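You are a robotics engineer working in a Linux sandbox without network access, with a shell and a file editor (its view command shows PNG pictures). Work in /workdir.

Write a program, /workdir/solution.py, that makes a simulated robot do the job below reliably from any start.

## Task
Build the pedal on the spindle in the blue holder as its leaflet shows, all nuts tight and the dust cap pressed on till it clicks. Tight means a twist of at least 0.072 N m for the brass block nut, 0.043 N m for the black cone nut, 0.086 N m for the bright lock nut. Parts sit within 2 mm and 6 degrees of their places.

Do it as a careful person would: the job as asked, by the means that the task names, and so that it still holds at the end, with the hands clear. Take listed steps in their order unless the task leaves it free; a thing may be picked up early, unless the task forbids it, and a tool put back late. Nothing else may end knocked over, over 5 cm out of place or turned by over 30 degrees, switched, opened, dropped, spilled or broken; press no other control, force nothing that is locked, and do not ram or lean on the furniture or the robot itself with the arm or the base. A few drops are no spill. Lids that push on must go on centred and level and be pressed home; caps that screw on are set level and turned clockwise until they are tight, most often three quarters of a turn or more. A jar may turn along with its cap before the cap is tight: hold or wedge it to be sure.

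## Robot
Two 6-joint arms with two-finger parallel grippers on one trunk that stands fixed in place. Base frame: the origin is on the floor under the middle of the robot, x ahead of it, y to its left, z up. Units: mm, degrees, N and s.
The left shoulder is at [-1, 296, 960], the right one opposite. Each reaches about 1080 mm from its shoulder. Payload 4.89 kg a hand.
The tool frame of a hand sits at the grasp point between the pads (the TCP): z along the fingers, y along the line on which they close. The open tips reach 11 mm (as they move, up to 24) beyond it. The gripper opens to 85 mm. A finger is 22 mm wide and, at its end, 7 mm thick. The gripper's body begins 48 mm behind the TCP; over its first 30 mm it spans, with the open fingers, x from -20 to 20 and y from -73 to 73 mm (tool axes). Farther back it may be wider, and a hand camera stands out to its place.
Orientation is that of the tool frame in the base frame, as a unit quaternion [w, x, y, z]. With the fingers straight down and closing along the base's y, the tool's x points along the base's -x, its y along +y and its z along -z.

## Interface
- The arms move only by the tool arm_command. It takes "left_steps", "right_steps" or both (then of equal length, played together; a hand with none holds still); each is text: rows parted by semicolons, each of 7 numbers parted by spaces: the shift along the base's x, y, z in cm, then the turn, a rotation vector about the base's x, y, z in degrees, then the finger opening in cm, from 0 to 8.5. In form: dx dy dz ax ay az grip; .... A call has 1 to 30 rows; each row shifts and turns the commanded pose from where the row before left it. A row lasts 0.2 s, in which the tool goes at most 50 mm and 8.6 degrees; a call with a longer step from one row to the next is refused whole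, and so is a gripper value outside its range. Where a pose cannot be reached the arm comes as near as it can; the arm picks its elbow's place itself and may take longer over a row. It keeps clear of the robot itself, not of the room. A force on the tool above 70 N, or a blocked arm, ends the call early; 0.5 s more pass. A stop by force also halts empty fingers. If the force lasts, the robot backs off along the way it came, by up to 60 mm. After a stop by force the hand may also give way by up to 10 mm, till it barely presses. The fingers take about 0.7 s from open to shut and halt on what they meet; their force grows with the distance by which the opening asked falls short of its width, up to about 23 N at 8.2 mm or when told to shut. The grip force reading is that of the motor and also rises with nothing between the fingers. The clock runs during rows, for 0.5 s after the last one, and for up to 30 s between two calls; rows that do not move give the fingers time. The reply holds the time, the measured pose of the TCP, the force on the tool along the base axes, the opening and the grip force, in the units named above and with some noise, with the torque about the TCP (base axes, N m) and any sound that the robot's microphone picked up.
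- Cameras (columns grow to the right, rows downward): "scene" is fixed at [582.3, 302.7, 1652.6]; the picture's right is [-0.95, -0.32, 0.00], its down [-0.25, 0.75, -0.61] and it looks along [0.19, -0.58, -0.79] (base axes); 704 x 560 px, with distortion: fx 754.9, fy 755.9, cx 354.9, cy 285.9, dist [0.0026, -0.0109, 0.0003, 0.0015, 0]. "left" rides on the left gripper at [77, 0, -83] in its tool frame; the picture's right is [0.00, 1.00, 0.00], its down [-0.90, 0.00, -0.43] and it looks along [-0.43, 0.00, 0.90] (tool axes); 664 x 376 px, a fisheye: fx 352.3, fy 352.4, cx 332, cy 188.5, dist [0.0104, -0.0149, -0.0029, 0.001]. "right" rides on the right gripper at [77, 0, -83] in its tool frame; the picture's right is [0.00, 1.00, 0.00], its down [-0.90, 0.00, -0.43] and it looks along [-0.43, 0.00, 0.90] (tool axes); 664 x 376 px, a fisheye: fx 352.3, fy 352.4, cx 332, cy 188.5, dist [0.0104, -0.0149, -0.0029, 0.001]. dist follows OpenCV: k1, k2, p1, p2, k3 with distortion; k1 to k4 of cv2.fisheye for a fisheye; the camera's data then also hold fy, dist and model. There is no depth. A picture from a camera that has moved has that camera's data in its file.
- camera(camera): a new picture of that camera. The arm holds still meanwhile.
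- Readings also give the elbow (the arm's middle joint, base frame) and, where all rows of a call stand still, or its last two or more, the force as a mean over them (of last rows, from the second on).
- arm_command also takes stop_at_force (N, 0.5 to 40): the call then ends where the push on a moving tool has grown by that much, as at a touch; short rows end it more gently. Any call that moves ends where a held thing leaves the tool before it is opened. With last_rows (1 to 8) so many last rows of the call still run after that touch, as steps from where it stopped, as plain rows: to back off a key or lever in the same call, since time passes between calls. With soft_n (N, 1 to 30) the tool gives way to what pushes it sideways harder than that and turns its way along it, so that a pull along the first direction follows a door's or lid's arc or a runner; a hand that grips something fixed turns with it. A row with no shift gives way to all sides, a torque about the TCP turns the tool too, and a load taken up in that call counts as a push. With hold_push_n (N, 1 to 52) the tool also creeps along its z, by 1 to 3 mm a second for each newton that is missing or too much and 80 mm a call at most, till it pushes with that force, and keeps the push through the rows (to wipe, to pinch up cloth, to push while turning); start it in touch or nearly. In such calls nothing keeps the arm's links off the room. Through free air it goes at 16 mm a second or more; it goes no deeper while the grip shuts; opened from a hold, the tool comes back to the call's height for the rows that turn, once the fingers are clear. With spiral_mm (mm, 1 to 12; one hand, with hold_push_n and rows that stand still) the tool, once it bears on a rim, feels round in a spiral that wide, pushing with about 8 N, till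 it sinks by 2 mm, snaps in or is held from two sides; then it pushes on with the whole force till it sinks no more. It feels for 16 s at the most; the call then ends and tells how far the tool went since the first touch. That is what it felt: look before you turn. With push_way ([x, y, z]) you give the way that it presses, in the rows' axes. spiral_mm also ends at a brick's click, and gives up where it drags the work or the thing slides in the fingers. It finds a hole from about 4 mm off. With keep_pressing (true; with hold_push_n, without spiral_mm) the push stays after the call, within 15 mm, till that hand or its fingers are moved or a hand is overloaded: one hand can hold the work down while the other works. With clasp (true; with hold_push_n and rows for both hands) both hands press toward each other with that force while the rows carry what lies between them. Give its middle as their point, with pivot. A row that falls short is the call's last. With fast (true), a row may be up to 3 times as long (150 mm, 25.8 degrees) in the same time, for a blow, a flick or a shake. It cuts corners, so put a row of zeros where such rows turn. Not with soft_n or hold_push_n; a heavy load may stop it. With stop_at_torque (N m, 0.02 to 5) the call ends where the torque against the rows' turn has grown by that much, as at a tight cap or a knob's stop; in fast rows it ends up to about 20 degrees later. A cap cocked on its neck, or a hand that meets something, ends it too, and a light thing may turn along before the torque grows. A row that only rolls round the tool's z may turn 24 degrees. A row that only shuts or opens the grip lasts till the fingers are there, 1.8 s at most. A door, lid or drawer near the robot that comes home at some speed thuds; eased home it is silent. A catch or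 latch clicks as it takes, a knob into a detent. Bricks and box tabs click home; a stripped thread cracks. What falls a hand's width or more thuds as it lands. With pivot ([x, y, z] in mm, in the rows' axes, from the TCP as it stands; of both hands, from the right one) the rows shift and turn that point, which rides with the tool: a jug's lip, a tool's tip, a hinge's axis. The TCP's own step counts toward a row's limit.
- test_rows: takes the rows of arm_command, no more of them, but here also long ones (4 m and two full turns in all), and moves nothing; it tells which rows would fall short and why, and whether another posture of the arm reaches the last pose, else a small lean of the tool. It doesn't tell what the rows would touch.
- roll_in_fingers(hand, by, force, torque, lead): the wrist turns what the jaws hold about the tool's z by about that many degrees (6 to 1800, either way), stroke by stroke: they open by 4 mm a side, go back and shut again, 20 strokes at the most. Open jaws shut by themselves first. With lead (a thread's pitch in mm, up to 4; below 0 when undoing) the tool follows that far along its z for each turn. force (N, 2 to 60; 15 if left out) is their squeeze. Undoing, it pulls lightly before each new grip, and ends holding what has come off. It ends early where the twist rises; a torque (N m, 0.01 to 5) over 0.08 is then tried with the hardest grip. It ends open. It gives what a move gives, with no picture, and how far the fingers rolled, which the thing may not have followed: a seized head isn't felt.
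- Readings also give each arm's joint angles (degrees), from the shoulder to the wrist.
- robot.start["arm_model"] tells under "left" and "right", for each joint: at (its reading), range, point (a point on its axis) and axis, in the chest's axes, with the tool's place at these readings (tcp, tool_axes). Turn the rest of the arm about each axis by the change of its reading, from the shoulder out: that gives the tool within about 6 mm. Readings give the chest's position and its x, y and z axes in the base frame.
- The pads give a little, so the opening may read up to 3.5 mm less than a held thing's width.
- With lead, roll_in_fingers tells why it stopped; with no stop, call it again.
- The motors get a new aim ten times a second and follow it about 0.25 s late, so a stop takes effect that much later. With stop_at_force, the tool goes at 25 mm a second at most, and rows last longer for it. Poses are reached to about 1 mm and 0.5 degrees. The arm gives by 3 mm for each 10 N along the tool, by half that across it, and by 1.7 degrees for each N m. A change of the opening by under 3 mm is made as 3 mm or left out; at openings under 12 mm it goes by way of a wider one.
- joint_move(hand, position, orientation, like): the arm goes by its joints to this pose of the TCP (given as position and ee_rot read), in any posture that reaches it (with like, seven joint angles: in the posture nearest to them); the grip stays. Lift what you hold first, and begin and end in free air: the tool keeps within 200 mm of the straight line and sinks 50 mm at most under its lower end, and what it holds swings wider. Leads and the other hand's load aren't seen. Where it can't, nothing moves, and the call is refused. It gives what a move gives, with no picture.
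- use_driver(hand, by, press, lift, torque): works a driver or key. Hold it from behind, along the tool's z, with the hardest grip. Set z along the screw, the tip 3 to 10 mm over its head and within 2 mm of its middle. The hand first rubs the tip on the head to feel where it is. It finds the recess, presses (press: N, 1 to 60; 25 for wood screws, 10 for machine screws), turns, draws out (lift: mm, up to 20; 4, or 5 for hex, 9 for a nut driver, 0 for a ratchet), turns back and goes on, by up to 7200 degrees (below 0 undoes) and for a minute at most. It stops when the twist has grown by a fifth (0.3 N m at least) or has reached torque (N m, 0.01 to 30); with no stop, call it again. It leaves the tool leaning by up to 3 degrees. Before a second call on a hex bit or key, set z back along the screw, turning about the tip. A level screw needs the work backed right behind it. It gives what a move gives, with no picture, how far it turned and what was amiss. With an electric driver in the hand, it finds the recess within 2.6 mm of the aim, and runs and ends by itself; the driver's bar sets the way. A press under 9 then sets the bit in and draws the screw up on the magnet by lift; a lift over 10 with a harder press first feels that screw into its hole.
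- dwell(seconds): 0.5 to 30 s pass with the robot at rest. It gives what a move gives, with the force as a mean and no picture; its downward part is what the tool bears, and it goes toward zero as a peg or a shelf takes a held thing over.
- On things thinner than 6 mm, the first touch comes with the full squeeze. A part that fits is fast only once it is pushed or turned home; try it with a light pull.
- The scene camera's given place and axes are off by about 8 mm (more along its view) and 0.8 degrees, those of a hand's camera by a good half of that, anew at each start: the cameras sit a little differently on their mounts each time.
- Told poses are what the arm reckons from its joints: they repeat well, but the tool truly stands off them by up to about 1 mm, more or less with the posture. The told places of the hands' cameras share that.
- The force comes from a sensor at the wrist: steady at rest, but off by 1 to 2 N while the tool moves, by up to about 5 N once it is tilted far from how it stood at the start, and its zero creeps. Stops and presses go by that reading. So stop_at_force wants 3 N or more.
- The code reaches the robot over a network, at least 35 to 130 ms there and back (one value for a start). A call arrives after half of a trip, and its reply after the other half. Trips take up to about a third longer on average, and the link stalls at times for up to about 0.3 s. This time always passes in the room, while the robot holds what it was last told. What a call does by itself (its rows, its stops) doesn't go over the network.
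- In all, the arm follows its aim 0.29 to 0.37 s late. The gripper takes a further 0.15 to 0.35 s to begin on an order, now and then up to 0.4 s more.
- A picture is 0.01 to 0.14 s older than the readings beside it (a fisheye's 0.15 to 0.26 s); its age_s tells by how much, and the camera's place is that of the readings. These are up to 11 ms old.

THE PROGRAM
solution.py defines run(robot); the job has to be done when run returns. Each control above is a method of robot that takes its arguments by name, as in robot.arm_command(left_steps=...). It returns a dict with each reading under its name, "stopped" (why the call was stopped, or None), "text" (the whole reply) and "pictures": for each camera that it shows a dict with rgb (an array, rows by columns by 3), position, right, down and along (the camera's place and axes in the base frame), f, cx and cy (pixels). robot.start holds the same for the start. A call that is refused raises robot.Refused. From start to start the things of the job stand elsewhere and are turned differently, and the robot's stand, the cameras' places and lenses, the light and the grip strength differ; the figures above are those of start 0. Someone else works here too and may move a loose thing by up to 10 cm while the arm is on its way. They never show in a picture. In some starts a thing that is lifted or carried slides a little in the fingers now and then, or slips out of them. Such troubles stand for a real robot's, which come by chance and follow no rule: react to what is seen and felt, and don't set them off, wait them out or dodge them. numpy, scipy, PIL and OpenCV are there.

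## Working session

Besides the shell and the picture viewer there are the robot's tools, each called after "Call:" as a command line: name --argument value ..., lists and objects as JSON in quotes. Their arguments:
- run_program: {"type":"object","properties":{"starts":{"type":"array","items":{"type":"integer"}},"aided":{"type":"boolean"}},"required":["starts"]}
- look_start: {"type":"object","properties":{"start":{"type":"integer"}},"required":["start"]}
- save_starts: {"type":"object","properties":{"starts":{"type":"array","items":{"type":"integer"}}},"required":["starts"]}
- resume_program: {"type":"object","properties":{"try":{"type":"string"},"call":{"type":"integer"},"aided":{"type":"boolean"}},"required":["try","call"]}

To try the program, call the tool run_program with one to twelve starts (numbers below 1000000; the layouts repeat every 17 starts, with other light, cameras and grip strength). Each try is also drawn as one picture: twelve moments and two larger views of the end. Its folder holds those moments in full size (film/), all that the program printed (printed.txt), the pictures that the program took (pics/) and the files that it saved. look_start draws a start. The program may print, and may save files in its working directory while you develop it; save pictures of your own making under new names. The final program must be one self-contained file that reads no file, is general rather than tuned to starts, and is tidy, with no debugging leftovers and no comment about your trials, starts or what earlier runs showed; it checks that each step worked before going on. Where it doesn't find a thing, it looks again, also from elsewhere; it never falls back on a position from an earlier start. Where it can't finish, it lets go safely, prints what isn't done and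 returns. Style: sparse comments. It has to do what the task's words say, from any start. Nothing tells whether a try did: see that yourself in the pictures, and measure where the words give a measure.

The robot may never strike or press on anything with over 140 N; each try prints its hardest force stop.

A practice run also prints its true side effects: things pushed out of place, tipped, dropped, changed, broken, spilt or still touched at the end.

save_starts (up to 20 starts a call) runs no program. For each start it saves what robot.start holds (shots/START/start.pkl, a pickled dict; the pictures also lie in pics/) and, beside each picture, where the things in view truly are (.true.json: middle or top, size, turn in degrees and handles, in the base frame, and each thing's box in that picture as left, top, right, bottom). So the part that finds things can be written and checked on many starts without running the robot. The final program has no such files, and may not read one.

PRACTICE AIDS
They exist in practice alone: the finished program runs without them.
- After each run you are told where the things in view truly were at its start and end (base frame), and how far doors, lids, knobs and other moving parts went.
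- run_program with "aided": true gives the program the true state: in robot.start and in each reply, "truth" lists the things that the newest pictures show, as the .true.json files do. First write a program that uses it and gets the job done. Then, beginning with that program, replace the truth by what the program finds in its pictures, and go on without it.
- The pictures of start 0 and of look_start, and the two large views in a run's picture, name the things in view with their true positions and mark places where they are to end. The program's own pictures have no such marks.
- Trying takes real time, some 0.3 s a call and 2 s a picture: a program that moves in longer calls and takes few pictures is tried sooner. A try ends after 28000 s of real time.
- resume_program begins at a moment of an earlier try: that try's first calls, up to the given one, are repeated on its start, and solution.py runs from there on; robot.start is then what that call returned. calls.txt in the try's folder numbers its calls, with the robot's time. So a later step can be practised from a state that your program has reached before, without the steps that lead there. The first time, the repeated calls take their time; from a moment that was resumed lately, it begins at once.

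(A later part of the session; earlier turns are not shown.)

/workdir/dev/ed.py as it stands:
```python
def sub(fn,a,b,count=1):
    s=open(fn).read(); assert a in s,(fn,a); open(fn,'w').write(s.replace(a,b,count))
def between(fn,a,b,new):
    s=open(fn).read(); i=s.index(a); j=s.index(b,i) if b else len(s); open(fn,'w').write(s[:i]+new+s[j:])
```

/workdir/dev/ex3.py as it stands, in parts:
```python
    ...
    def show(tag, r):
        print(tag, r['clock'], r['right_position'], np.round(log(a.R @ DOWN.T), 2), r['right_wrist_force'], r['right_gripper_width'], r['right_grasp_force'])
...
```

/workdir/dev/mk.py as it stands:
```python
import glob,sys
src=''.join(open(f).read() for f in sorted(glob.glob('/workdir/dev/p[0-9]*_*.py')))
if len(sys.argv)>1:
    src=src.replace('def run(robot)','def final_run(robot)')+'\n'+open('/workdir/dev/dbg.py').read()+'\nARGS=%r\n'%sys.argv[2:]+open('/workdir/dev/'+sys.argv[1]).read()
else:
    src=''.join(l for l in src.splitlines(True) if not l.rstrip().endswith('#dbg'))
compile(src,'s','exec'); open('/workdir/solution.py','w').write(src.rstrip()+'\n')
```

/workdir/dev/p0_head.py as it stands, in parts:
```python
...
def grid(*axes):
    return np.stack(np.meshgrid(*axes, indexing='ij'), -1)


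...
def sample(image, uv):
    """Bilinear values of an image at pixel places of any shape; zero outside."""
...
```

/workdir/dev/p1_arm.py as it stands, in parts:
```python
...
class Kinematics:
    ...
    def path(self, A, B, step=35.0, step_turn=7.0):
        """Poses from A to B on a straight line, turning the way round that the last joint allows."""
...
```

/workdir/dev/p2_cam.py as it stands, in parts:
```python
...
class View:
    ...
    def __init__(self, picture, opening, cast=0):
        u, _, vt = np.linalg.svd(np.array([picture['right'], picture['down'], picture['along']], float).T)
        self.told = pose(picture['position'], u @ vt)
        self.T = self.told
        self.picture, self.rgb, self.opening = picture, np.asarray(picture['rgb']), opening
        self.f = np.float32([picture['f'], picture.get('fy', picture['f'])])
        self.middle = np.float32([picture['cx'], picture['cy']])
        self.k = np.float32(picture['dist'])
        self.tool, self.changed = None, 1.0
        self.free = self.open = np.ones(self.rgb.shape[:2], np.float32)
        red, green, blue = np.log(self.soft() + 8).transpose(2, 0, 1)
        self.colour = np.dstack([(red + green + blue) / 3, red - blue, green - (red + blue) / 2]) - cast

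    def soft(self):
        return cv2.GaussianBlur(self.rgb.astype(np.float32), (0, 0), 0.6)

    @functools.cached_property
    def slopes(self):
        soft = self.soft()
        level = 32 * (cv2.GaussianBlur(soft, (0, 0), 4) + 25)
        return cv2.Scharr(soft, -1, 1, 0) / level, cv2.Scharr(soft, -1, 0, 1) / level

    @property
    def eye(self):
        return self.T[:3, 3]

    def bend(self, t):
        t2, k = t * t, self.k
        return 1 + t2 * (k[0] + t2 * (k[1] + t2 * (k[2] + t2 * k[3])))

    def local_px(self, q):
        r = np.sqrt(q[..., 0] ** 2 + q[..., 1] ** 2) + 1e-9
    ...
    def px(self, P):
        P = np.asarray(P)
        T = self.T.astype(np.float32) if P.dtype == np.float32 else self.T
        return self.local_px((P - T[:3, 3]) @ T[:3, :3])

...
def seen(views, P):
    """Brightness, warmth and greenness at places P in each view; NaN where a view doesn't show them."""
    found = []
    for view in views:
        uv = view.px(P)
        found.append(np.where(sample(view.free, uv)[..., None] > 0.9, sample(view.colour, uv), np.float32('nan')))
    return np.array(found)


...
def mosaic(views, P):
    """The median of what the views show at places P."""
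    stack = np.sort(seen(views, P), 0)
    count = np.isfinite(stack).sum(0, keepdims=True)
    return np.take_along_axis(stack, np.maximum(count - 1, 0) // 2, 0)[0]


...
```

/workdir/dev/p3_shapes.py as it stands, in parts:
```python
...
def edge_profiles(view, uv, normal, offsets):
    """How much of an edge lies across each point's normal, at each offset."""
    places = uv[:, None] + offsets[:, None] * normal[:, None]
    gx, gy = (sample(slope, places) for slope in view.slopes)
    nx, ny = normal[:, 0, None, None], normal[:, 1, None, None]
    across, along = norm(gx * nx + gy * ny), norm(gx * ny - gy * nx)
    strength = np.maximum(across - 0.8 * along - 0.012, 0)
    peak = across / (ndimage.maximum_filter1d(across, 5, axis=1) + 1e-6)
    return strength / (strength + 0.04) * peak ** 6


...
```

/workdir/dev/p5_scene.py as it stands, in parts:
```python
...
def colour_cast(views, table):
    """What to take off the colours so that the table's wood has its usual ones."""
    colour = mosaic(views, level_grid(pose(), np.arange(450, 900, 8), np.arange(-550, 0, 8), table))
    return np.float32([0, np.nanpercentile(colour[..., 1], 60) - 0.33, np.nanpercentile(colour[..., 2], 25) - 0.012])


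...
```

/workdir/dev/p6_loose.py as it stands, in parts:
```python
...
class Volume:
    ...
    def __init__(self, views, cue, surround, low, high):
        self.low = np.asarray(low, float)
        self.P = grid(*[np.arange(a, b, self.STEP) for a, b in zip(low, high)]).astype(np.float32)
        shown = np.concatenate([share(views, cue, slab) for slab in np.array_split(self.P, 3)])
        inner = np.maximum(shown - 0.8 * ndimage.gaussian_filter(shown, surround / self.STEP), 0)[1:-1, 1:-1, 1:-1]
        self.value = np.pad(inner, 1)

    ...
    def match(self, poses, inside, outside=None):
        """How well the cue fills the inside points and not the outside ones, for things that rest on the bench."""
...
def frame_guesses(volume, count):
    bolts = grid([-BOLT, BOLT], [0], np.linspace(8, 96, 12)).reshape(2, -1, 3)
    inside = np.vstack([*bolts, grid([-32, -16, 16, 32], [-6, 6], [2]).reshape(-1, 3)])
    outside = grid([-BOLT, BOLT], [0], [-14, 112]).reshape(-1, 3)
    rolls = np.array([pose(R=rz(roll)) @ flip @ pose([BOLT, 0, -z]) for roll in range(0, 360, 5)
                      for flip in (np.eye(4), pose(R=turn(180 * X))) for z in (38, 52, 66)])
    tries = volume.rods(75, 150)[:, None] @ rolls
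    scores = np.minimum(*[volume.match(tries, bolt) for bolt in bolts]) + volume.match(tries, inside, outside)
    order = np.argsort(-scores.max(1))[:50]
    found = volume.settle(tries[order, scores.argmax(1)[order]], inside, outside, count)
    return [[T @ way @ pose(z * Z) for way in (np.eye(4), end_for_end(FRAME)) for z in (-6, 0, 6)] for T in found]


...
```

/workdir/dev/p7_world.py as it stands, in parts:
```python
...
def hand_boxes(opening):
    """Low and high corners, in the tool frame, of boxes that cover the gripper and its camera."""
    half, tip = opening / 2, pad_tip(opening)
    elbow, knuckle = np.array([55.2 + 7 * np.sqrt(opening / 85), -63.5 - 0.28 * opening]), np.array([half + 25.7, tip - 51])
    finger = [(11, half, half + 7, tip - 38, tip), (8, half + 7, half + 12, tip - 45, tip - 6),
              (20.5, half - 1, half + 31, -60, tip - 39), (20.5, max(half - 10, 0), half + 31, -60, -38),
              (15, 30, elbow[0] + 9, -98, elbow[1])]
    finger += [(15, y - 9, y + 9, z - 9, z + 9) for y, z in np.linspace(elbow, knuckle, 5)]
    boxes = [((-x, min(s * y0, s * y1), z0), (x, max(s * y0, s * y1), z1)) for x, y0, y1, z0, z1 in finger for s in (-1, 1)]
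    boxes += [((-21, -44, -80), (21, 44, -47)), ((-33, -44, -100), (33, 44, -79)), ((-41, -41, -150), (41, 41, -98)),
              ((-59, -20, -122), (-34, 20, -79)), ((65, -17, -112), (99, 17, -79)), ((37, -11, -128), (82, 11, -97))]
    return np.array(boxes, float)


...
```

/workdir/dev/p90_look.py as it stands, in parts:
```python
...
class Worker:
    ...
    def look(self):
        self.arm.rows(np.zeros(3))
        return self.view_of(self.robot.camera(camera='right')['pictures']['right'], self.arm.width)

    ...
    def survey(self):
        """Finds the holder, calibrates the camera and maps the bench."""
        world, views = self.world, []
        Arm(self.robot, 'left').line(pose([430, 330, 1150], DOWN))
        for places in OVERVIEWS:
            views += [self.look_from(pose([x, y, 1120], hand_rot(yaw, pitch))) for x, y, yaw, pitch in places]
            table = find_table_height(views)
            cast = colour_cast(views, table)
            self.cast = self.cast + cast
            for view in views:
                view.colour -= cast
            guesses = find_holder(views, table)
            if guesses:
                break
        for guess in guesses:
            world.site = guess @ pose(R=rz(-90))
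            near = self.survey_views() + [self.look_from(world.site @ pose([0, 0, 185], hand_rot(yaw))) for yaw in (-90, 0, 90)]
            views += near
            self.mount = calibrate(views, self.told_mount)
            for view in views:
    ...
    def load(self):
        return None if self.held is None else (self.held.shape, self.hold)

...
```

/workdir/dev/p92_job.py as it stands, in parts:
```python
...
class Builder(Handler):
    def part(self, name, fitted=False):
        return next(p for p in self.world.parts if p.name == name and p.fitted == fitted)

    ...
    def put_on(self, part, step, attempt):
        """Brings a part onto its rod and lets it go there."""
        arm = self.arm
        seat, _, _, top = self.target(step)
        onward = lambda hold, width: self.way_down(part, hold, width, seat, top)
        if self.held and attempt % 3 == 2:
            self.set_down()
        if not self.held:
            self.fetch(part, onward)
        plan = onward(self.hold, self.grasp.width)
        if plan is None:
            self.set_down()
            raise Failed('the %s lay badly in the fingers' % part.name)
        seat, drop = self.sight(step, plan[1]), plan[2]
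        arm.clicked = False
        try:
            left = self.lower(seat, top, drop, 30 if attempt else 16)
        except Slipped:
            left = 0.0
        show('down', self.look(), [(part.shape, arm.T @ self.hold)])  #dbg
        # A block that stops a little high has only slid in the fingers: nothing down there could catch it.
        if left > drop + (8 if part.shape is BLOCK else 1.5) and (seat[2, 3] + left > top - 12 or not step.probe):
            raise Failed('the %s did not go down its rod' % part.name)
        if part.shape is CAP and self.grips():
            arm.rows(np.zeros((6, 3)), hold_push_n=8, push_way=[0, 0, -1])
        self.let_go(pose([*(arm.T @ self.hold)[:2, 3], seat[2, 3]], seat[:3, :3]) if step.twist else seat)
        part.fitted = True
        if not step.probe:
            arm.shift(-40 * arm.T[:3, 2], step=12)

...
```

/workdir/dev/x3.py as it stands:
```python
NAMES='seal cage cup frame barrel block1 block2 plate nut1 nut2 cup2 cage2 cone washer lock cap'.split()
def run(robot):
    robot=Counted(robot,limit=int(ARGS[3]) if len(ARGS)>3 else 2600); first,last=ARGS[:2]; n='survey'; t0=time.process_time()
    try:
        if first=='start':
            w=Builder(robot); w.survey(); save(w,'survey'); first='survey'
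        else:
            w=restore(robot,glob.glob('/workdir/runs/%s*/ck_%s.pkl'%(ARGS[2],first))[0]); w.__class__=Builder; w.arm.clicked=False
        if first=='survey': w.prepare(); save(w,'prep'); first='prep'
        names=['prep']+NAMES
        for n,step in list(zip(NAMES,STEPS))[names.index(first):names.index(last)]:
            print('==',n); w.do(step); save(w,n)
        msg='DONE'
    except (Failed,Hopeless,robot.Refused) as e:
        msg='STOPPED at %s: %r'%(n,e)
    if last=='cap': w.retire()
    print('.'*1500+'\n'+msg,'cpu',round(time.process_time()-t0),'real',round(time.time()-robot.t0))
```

View /tmp/m63.png

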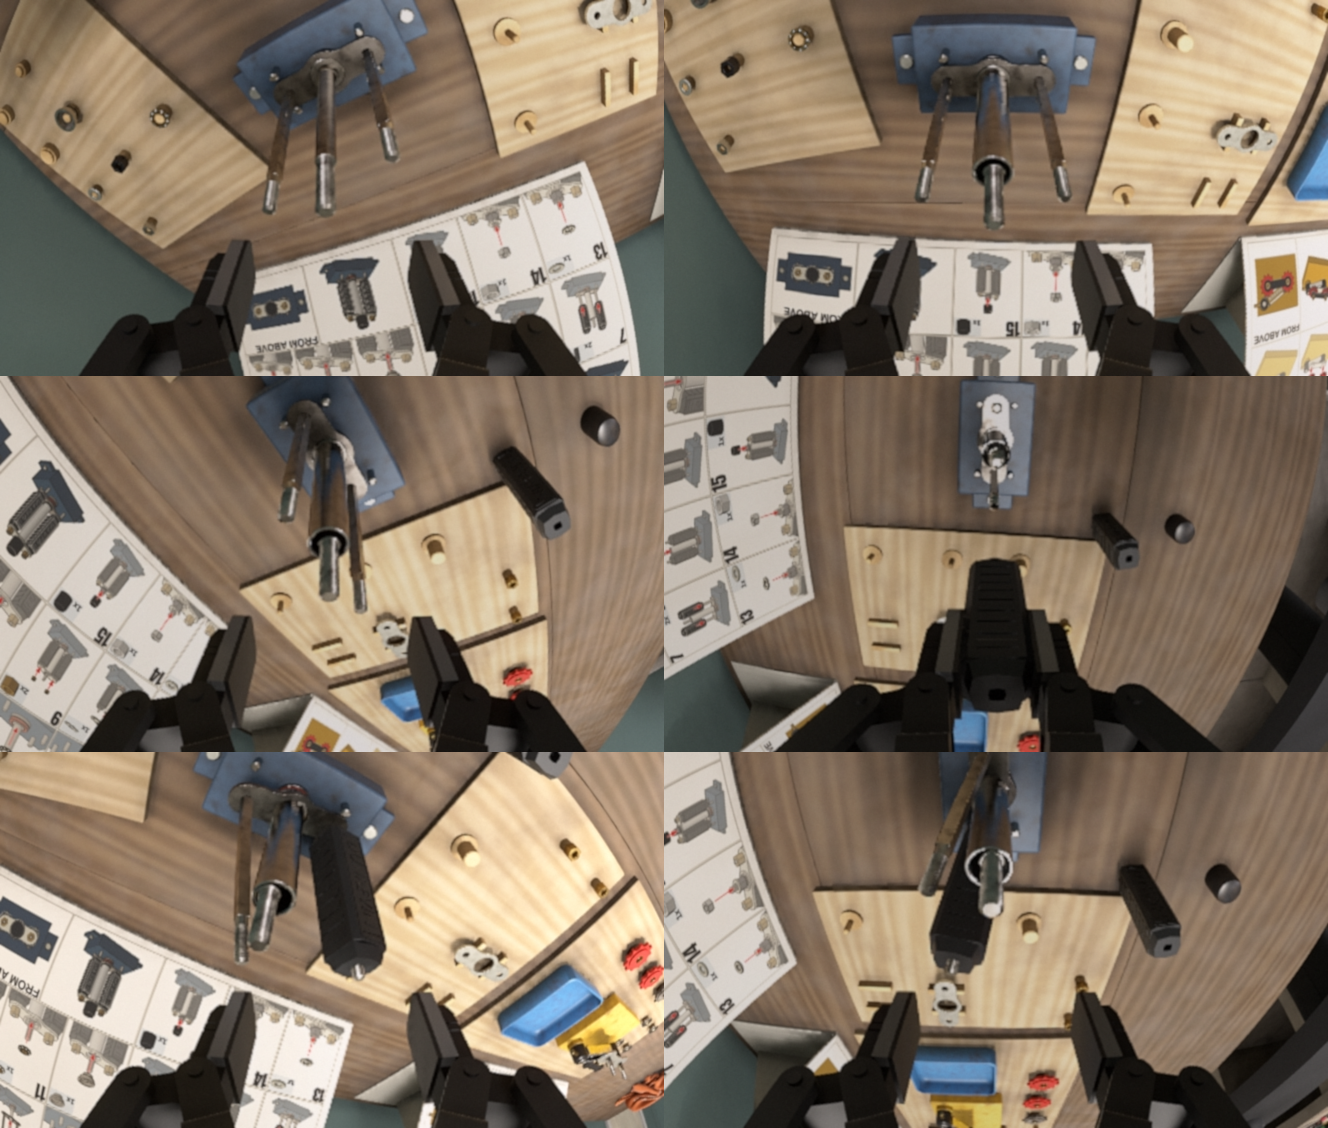

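View /tmp/m55.png

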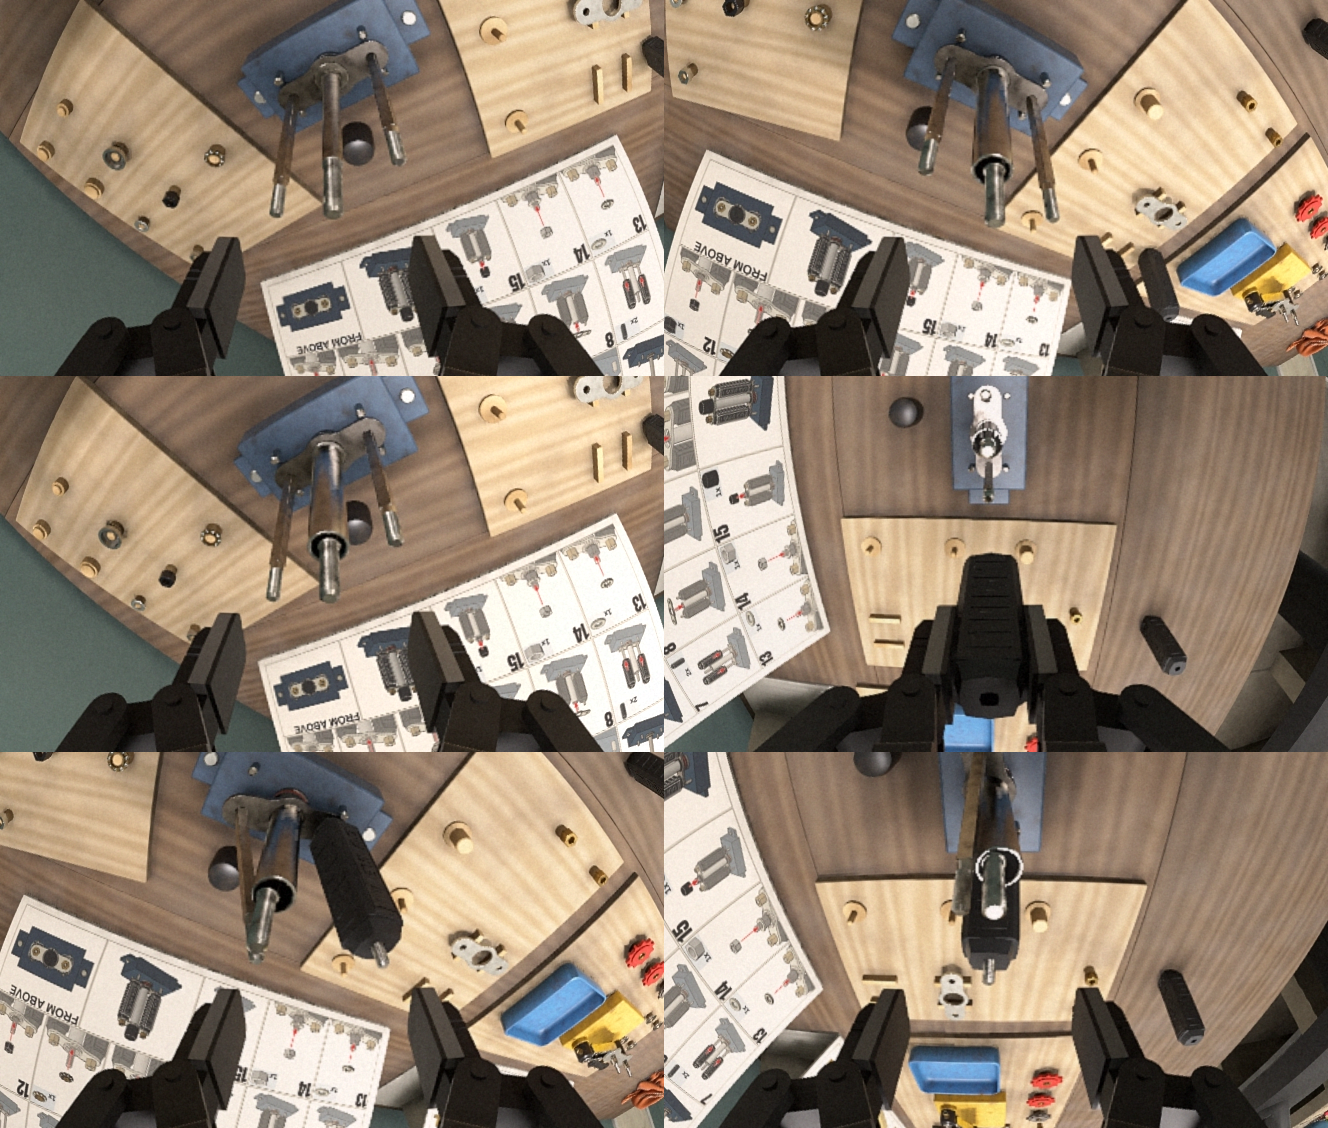

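```bash
cd /workdir; cat dev/dbg.py; cat dev/lg.sh
```

```text
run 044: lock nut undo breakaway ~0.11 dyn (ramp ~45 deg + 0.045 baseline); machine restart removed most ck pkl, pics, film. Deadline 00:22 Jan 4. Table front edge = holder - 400
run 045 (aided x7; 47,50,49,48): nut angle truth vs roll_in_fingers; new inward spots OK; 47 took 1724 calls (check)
import pickle, os, glob, time
np.set_printoptions(precision=2, suppress=True, linewidth=170, legacy='1.25')
class Counted:
    def __init__(s, robot, n=0, limit=300): s.__dict__.update(r=robot, n=n, left=limit, t0=time.time(), start=robot.start, Refused=robot.Refused)
    last = {}
    def __getattr__(s, k):
        f = getattr(s.r, k)
        def g(**kw):
            s.n += 1; s.left -= 1
            if s.left < 0 or time.time() - s.t0 > 16000: raise SystemExit('call or time limit')
            out = f(**kw)
            if k != 'camera':
                s.last = out
                odd = [l for l in out['text'].splitlines() if not l.startswith(('left', 'right', 'chest', 'clock')) and 'changed by as much' not in l and 'grew' not in l and 'torque' not in l and 'stops so far' not in l and 'arm so far' not in l]
                if odd: print('  !!', s.n, odd)
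                with open('log.txt', 'a') as fh:
                    fh.write('%d %.1f %s %s -> p %s w %s F %s M %s | %s | %s\n' % (s.n, out.get('clock', 0), k, {a: (b if not isinstance(b, str) else '%d rows %s' % (b.count(';') + 1, b[:50])) for a, b in kw.items()},
                        out.get('right_position'), out.get('right_gripper_width'), out.get('right_mean force', out.get('right_wrist_force')), out.get('right_moment'), out.get('stopped'),
                        {a: b for a, b in out.items() if not a.startswith(('left', 'right', 'chest')) and a not in ('text', 'pictures', 'clock', 'stopped', 'truth')}))
            return out
        return g
class _P(pickle.Pickler):
    def persistent_id(s, o):
        if isinstance(o, Counted): return 'robot'
        if isinstance(o, Shape):
            for k, v in globals().items():
                if v is o: return k
        if isinstance(o, type) and globals().get(o.__name__) is o and o.__module__ == __name__: return o.__name__
        return None
def save(w, name):
    with open('ck_%s.pkl' % name, 'wb') as f: _P(f).dump(w)
    print('CK', name, 'call', w.robot.n, getattr(w.robot, 'last', {}).get('clock'))
    open('ck_%s.n' % name, 'w').write(str(w.robot.n))
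def restore(robot, path):
    class U(pickle.Unpickler):
        def persistent_load(s, k): return robot if k == 'robot' else globals()[k]
    if robot is not None: robot.n = int(open(path[:-3] + 'n').read())
    w = U(open(path, 'rb')).load(); w.world.tree_key = None
    return w
def overlay(view,items,centre,half=40,S=5,gamma=.7,spacing=1.5):
    u=np.round(view.px(centre)).astype(int)
    A=np.array([[S,0,S*(half-u[0])],[0,S,S*(half-u[1])]],float)
    im=cv2.warpAffine(np.ascontiguousarray(view.rgb[:,:,::-1]),A,(int(2*half*S),int(2*half*S)),flags=cv2.INTER_CUBIC)
    im=(255*(im/255.)**gamma).astype(np.uint8)
    for k,(sh,T) in enumerate(items):
        P,_=sh.edges(place(inv(T),view.eye),spacing)
        for q in view.px(place(T,P))@A[:,:2].T+A[:,2]:
            cv2.circle(im,tuple(np.round(q*16).astype(int)),12,[(0,0,255),(0,255,0),(255,0,255),(255,255,0)][k%4],-1,cv2.LINE_AA,4)
    return im[::-1,::-1].copy()
SHOWN = [0]
def show(label, view, items, centre=None, half=None):
    sh, T = items[0]
    centre = place(T, sh.middle) if centre is None else centre
    half = half or int(np.clip(norm(sh.size) * 0.7 * 350 / norm(view.eye - centre) + 12, 40, 180))
    im = overlay(view, items, centre, half, 180 / half, spacing=max(1.2, half / 35))
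    cv2.putText(im, label, (3, 14), 0, .45, (0, 255, 255)); SHOWN[0] += 1
    cv2.imwrite('ov_%03d.png' % SHOWN[0], im)
#!/bin/bash
awk -v a=$2 -v b=$3 '$1>=a && $1<=b' /workdir/runs/$1*/log.txt | sed -E "s/arm_command \{'right_steps': '([0-9]+) rows [^']*'/\1r/; s/stopped in row ([0-9]+) \(right hand\)/ST\1/; s/\| \{\}//; s/\| None//; s/'//g" | cut -c1-${4:-170}
```

```bash
cd /workdir/runs; for s in 63 55; do echo; echo "## $s"; sed -n 176,300p 047_start$s/calls.txt | tr '\n' ';' | sed 's/ s arm_command//g; s/ s camera/C/g'; done
```

```text
## 63
176 322.6;177 323.8;178 325.4;179 327.3;180 329.8;181 330.8;182 331.0C;183 332.3;184 333.4;185 334.6;186 341.4;187 344.3;188 345.8;189 347.4;190 348.9;191 351.0;192 352.0;193 352.3C;194 355.2;195 356.3;196 356.6C;197 359.0;198 365.2;199 366.3;200 366.6C;201 369.1;202 370.9;203 372.2;204 373.7;205 374.9;206 376.5;207 378.4;208 380.6;209 381.6;210 381.9C;211 383.0;212 384.1;213 385.5;214 392.4;215 394.5;216 396.1;217 397.8;218 399.4;219 404.2;220 405.3;221 405.6C;222 408.8;223 409.9;224 410.2C;225 413.9;226 415.0;227 415.2C;228 418.3;229 419.3;230 419.5C;231 422.3;232 425.0;233 426.0;234 426.3C;235 428.8;236 430.9;237 432.2;238 434.4;239 435.6;240 437.2;241 439.1;242 443.2;243 444.3;244 444.5C;245 445.8;246 447.4;247 448.7;248 450.5;249 451.6;250 453.4;251 454.5;252 456.6;253 462.7;254 463.8;255 465.1;256 466.1;257 467.8;258 469.7;259 470.8;260 472.4;261 473.5;262 475.2;263 476.2;264 478.1;265 479.1;266 481.0;267 484.1;268 485.9;269 486.9;270 488.8;271 489.9;272 491.7;273 492.8;274 494.4;275 495.5;276 497.3;277 498.3;278 500.1;279 501.2;280 503.0;281 504.0;282 505.7;283 507.0;284 508.9;285 510.0;286 511.8;287 512.9;288 514.8;289 515.8;290 517.6;291 518.7;292 520.3;293 521.3;294 523.2;295 524.6;296 526.3;297 527.7;298 530.9;299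 531.9;300 532.1C;
## 55
176 312.6C;177 315.2;178 317.1;179 318.5;180 320.7;181 322.0;182 323.7;183 325.6;184 332.7;185 333.8;186 334.1C;187 335.4;188 336.5;189 337.8;190 344.7;191 346.9;192 348.0;193 350.1;194 351.6;195 353.3;196 354.8;197 358.2;198 359.3;199 359.5C;200 362.6;201 363.7;202 363.9C;203 366.3;204 372.5;205 373.6;206 373.9C;207 376.5;208 378.7;209 379.9;210 381.5;211 382.8;212 384.5;213 386.4;214 388.5;215 389.6;216 389.8C;217 391.1;218 392.2;219 393.6;220 400.5;221 403.0;222 404.9;223 406.7;224 408.4;225 411.8;226 412.9;227 413.2C;228 416.2;229 417.3;230 417.6C;231 422.1;232 423.2;233 423.5C;234 426.7;235 427.8;236 428.0C;237 430.4;238 434.6;239 435.7;240 436.0C;241 438.6;242 440.5;243 442.0;244 444.2;245 445.5;246 447.2;247 449.1;248 452.4;249 453.5;250 453.7C;251 454.9;252 456.6;253 457.9;254 460.4;255 461.5;256 463.1;257 464.2;258 465.7;259 466.8;260 468.4;261 469.5;262 471.2;263 472.3;264 473.8;265 477.1;266 478.2;267 479.6;268 484.5;269 486.0;270 487.8;271 489.5;272 492.7;273 493.8;274 494.0C;275 497.1;276 498.2;277 498.4C;278 505.9;279 508.8;280 509.9;281 510.1C;282 513.3;283 514.5;284 514.7C;285 516.2;286 517.9;287 519.3;288 520.4;289 520.6C;290 526.1;291 527.1;292 527.4C;293 529.4;294 533.8;295 534.9;296 535.1C;297 537.6;298 538.7;299 538.9C;300 541.4;
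```

Call:
save_starts --starts '[55,63,64,65]'

```text
shots/55: start.pkl, pics/000_scene.true.json, pics/000_right.true.json, pics/000_left.true.json
shots/63: start.pkl, pics/000_scene.true.json, pics/000_right.true.json, pics/000_left.true.json
shots/64: start.pkl, pics/000_scene.true.json, pics/000_right.true.json, pics/000_left.true.json
shots/65: start.pkl, pics/000_scene.true.json, pics/000_right.true.json, pics/000_left.true.json
```

```bash
cd /workdir/dev; python t_mem.py 047_start63 63 2>&1 | cut -c1-220
```

```text
begin (95, 95)
find_table_height (118, 122) 0.1
find_holder (119, 136) 0.1
calibrate (231, 281) 1.6
  touch False 737.8 -5.0 [0. 0. 0.]
find_wall (293, 302) 0.0
find_wall (293, 302) 0.0
find_leaflets (293, 302) 0.1
find_boards (339, 350) 0.7
Volume (403, 425) 1.7
block_guesses (406, 425) 0.9
  missing tread block [([564.0, -411.0, 778.0], 0.54), ([619.0, -288.0, 779.0], 0.49), ([550.0, -292.0, 771.0], 0.19), ([927.0, -453.0, 791.0], 0.24), ([938.0, -63.0, 767.0], 0.24)]
Volume (436, 463) 1.6
cap_guesses (436, 463) 0.1
  missing dust cap [([535.0, -291.0, 750.0], 0.68), ([848.0, -355.0, 745.0], 0.25), ([724.0, -365.0, 758.0], 0.3), ([822.0, -322.0, 754.0], 0.19)]
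Volume (436, 474) 3.1
frame_guesses (384, 540) 1.1
  missing frame [([837.0, -342.0, 787.0], 0.48), ([910.0, -254.0, 764.0], 0.35), ([772.0, -66.0, 771.0], 0.36), ([917.0, -556.0, 763.0], 0.31)]
end (312, 540) 22.87718963623047
```

```bash
cd /workdir/dev; cat > /tmp/e.py <<'E'
import sys; sys.path.insert(0,'/workdir/dev')
from ed import *
sub('p2_cam.py',"""        self.tool, self.changed = None, 1.0
""","""        self.tool, self.changed, self.cast = None, 1.0, cast
""")
between('p2_cam.py',"        red, green, blue = np.log(self.soft()","    @property\n    def eye","""
    def soft(self):
        return cv2.GaussianBlur(self.rgb.astype(np.float32), (0, 0), 0.6)

    @property
    def colour(self):
        red, green, blue = np.log(self.soft() + 8).transpose(2, 0, 1)
        return np.dstack([(red + green + blue) / 3, red - blue, green - (red + blue) / 2]) - self.cast

    @functools.lru_cache(8)
    def slopes(self):
        soft = self.soft()
        level = 32 * (cv2.GaussianBlur(soft, (0, 0), 4) + 25)
        return cv2.Scharr(soft, -1, 1, 0) / level, cv2.Scharr(soft, -1, 0, 1) / level

""")
sub('p3_shapes.py',"for slope in view.slopes)","for slope in view.slopes())")
sub('p90_look.py',"""            cast = colour_cast(views, table)
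            self.cast = self.cast + cast
            for view in views:
                view.colour -= cast
""","""            self.cast = self.cast + colour_cast(views, table)
            for view in views:
                view.cast = self.cast
""")
sub('p6_loose.py',"""    scores = np.minimum(*[volume.match(tries, bolt) for bolt in bolts]) + volume.match(tries, inside, outside)
""","""    scores = np.array([np.minimum(*[volume.match(row, bolt) for bolt in bolts]) + volume.match(row, inside, outside) for row in tries])
""")
sub('p6_loose.py',"np.array_split(self.P, 3)","np.array_split(self.P, 6)")
sub('p6_loose.py',"grid(*[np.arange(a, b, self.STEP) for a, b in zip(low, high)]).astype(np.float32)","grid(*[np.arange(a, b, self.STEP, dtype=np.float32) for a, b in zip(low, high)])")
sub('p2_cam.py',"""    found = []
    for view in views:
        uv = view.px(P)
        found.append(np.where(sample(view.free, uv)[..., None] > 0.9, sample(view.colour, uv), np.float32('nan')))
    return np.array(found)
""","""    found = np.empty((len(views), *P.shape), np.float32)
    for number, view in enumerate(views):
        uv = view.px(P)
        found[number] = np.where(sample(view.free, uv)[..., None] > 0.9, sample(view.colour, uv), np.nan)
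    return found
""")
sub('p2_cam.py',"""    stack = np.sort(seen(views, P), 0)
""","""    stack = seen(views, P)
    stack.sort(0)
""")
sub('p92_job.py',"        show('down', self.look(), [(part.shape, arm.T @ self.hold)])  #dbg\n","")
E
python /tmp/e.py; python t_mem.py 047_start63 63 2>&1 | cut -c1-220; python - <<'E'
import json
for t in json.load(open('/workdir/shots/63/pics/000_scene.true.json'))['things'][4:7]: print(t)
E
cat x7.py
```

```text
begin (95, 95)
find_table_height (112, 118) 0.9
find_holder (110, 131) 0.1
calibrate (163, 213) 1.6
  touch False 737.8 -5.0 [0. 0. 0.]
find_wall (223, 231) 0.1
find_wall (223, 231) 0.1
find_leaflets (226, 231) 0.1
find_boards (226, 261) 2.2
Volume (272, 272) 2.0
block_guesses (295, 295) 0.7
  missing tread block [([564.0, -411.0, 778.0], 0.54), ([619.0, -288.0, 779.0], 0.49), ([550.0, -292.0, 771.0], 0.19), ([927.0, -453.0, 791.0], 0.24), ([938.0, -63.0, 767.0], 0.24)]
Volume (298, 298) 2.1
cap_guesses (298, 298) 0.1
  missing dust cap [([535.0, -291.0, 750.0], 0.68), ([848.0, -355.0, 745.0], 0.25), ([724.0, -365.0, 758.0], 0.3), ([822.0, -322.0, 754.0], 0.19)]
Volume (298, 298) 4.3
frame_guesses (298, 298) 0.9
  missing frame [([837.0, -342.0, 787.0], 0.48), ([910.0, -254.0, 764.0], 0.35), ([772.0, -66.0, 771.0], 0.36), ([917.0, -556.0, 763.0], 0.31)]
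end (298, 298) 27.666163444519043
{'name': 'pedal cup', 'centre': [645.0, -563.0, 758.0], 'size': [22.0, 21.0, 11.0], 'yaw': -82.0, 'tilt': 180, 'foot_top_z': [753.0, 764.0], 'box': [421, 255, 436, 267]}
{'name': 'pedal cage frame', 'centre': [837.0, -344.0, 790.0], 'size': [72.0, 28.0, 100.0], 'yaw': -62.0, 'tilt': 0, 'foot_top_z': [740.0, 840.0], 'box': [249, 271, 267, 351]}
{'name': 'chrome barrel', 'centre': [696.0, -246.0, 792.0], 'size': [16.0, 16.0, 80.0], 'yaw': -91.0, 'tilt': 0, 'foot_top_z': [752.0, 832.0], 'box': [312, 364, 327, 413]}
NAMES='seal cage cup frame barrel block1 block2 plate nut1 nut2 cup2 cage2 cone washer lock cap'.split()
class Probe(Builder):
    rolled=()
    def tr(w,label):
        w.look(); w.arm.rows(np.zeros(3))
        print('TRUTH',label,[(t['name'].split()[1],t['yaw'],t['foot_top_z'][0]) for t in w.robot.last.get('truth',[]) if ('nut' in t['name'] or 'plate' in t['name'] or 'washer' in t['name']) and t['centre'][2]>800])
    def tighten(w,nut,step):
        w.nut,w.floor=nut,w.target(step)[0][2,3]-THREAD; w.tr('placed')
        ok=Builder.tighten(w,nut,step); w.tr('tight')
        flats=RING_HOLDS[nut.shape][0]
        for k in range(3 if ok else 0):
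            w.reach_nut(nut,True); zero=w.resting_twist(); w.arm.fingers(flats-9); b=w.arm.joints[-1]
            _,cam=Builder.wrench(w,zero,1); nut.T=pose(nut.T[:3,3],rz(-(w.arm.joints[-1]-b)*(not cam)*.5)@nut.T[:3,:3]); w.arm.fingers(flats+7); w.arm.shift(36*Z,step=12); w.tr('extra')
        return ok
    def wrench(w,zero,goal):
        nut,arm=w.nut,w.arm; flats=RING_HOLDS[nut.shape][0]
        w.tr('before wrench')
        if nut.shape is not BRASS_NUT and nut not in w.rolled and nut.T[2,3]-w.floor<1.2:
            w.rolled+=(nut,)
            for tq in (0.086,0.1,0.13) if nut.shape is LOCK_NUT else (0.05,):
                out=w.robot.roll_in_fingers(hand='right',by=120,force=23,torque=tq,lead=1); arm.take(out); arm.grip=arm.width
                print('ROLL',tq,[l for l in out['text'].splitlines() if not l.startswith(('left','right','chest','clock'))]); w.tr('rolled')
            arm.fingers(flats+12); arm.fingers(flats+7); arm.shift(20*Z,step=6); w.tr('rolled')
            for t in w.robot.last['truth']:
                if nut.name in t['name']: nut.T=pose(nut.T[:3,3],rz(t['yaw']+90))
            w.reach_nut(nut,True); zero=w.resting_twist(); arm.fingers(flats-9)
            return 0.056,True
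        return Builder.wrench(w,zero,goal)
def run(robot):
    robot=Counted(robot,limit=1900); n='survey'
    try:
        w=Probe(robot); w.survey(); w.prepare()
        for n,step in list(zip(NAMES,STEPS))[:-1]:
            print('==',n); w.do(step); print('CK',n,robot.n)
            if n in ('washer','plate'):
                keep,w.first_pictures=w.first_pictures,[]; save(w,n); w.first_pictures=keep
        msg='DONE'
    except (Failed,Hopeless,robot.Refused) as e:
        msg='STOPPED at %s: %r'%(n,e)
    w.retire()
    print('.'*2500+'\n'+msg)
```

```bash
cd /workdir/dev; cat > /tmp/e.py <<'E'
import sys; sys.path.insert(0,'/workdir/dev')
from ed import *
sub('dbg.py',"""            return out
        return g""","""                if out.get('truth'):
                    with open('truth.txt', 'a') as fh:
                        fh.write('%d %s\\n' % (s.n, [(t['name'].split()[-1], *[round(v) for v in t['centre']], round(t['yaw']), t.get('tilt')) for t in out['truth'] if t['centre'][2] > 768 and t['name'].split()[-1] in ('frame', 'block', 'cup', 'barrel', 'plate', 'nut')]))
            return out
        return g""")
E
python /tmp/e.py; python mk.py x3.py start block2
```

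```text
(no output)
```

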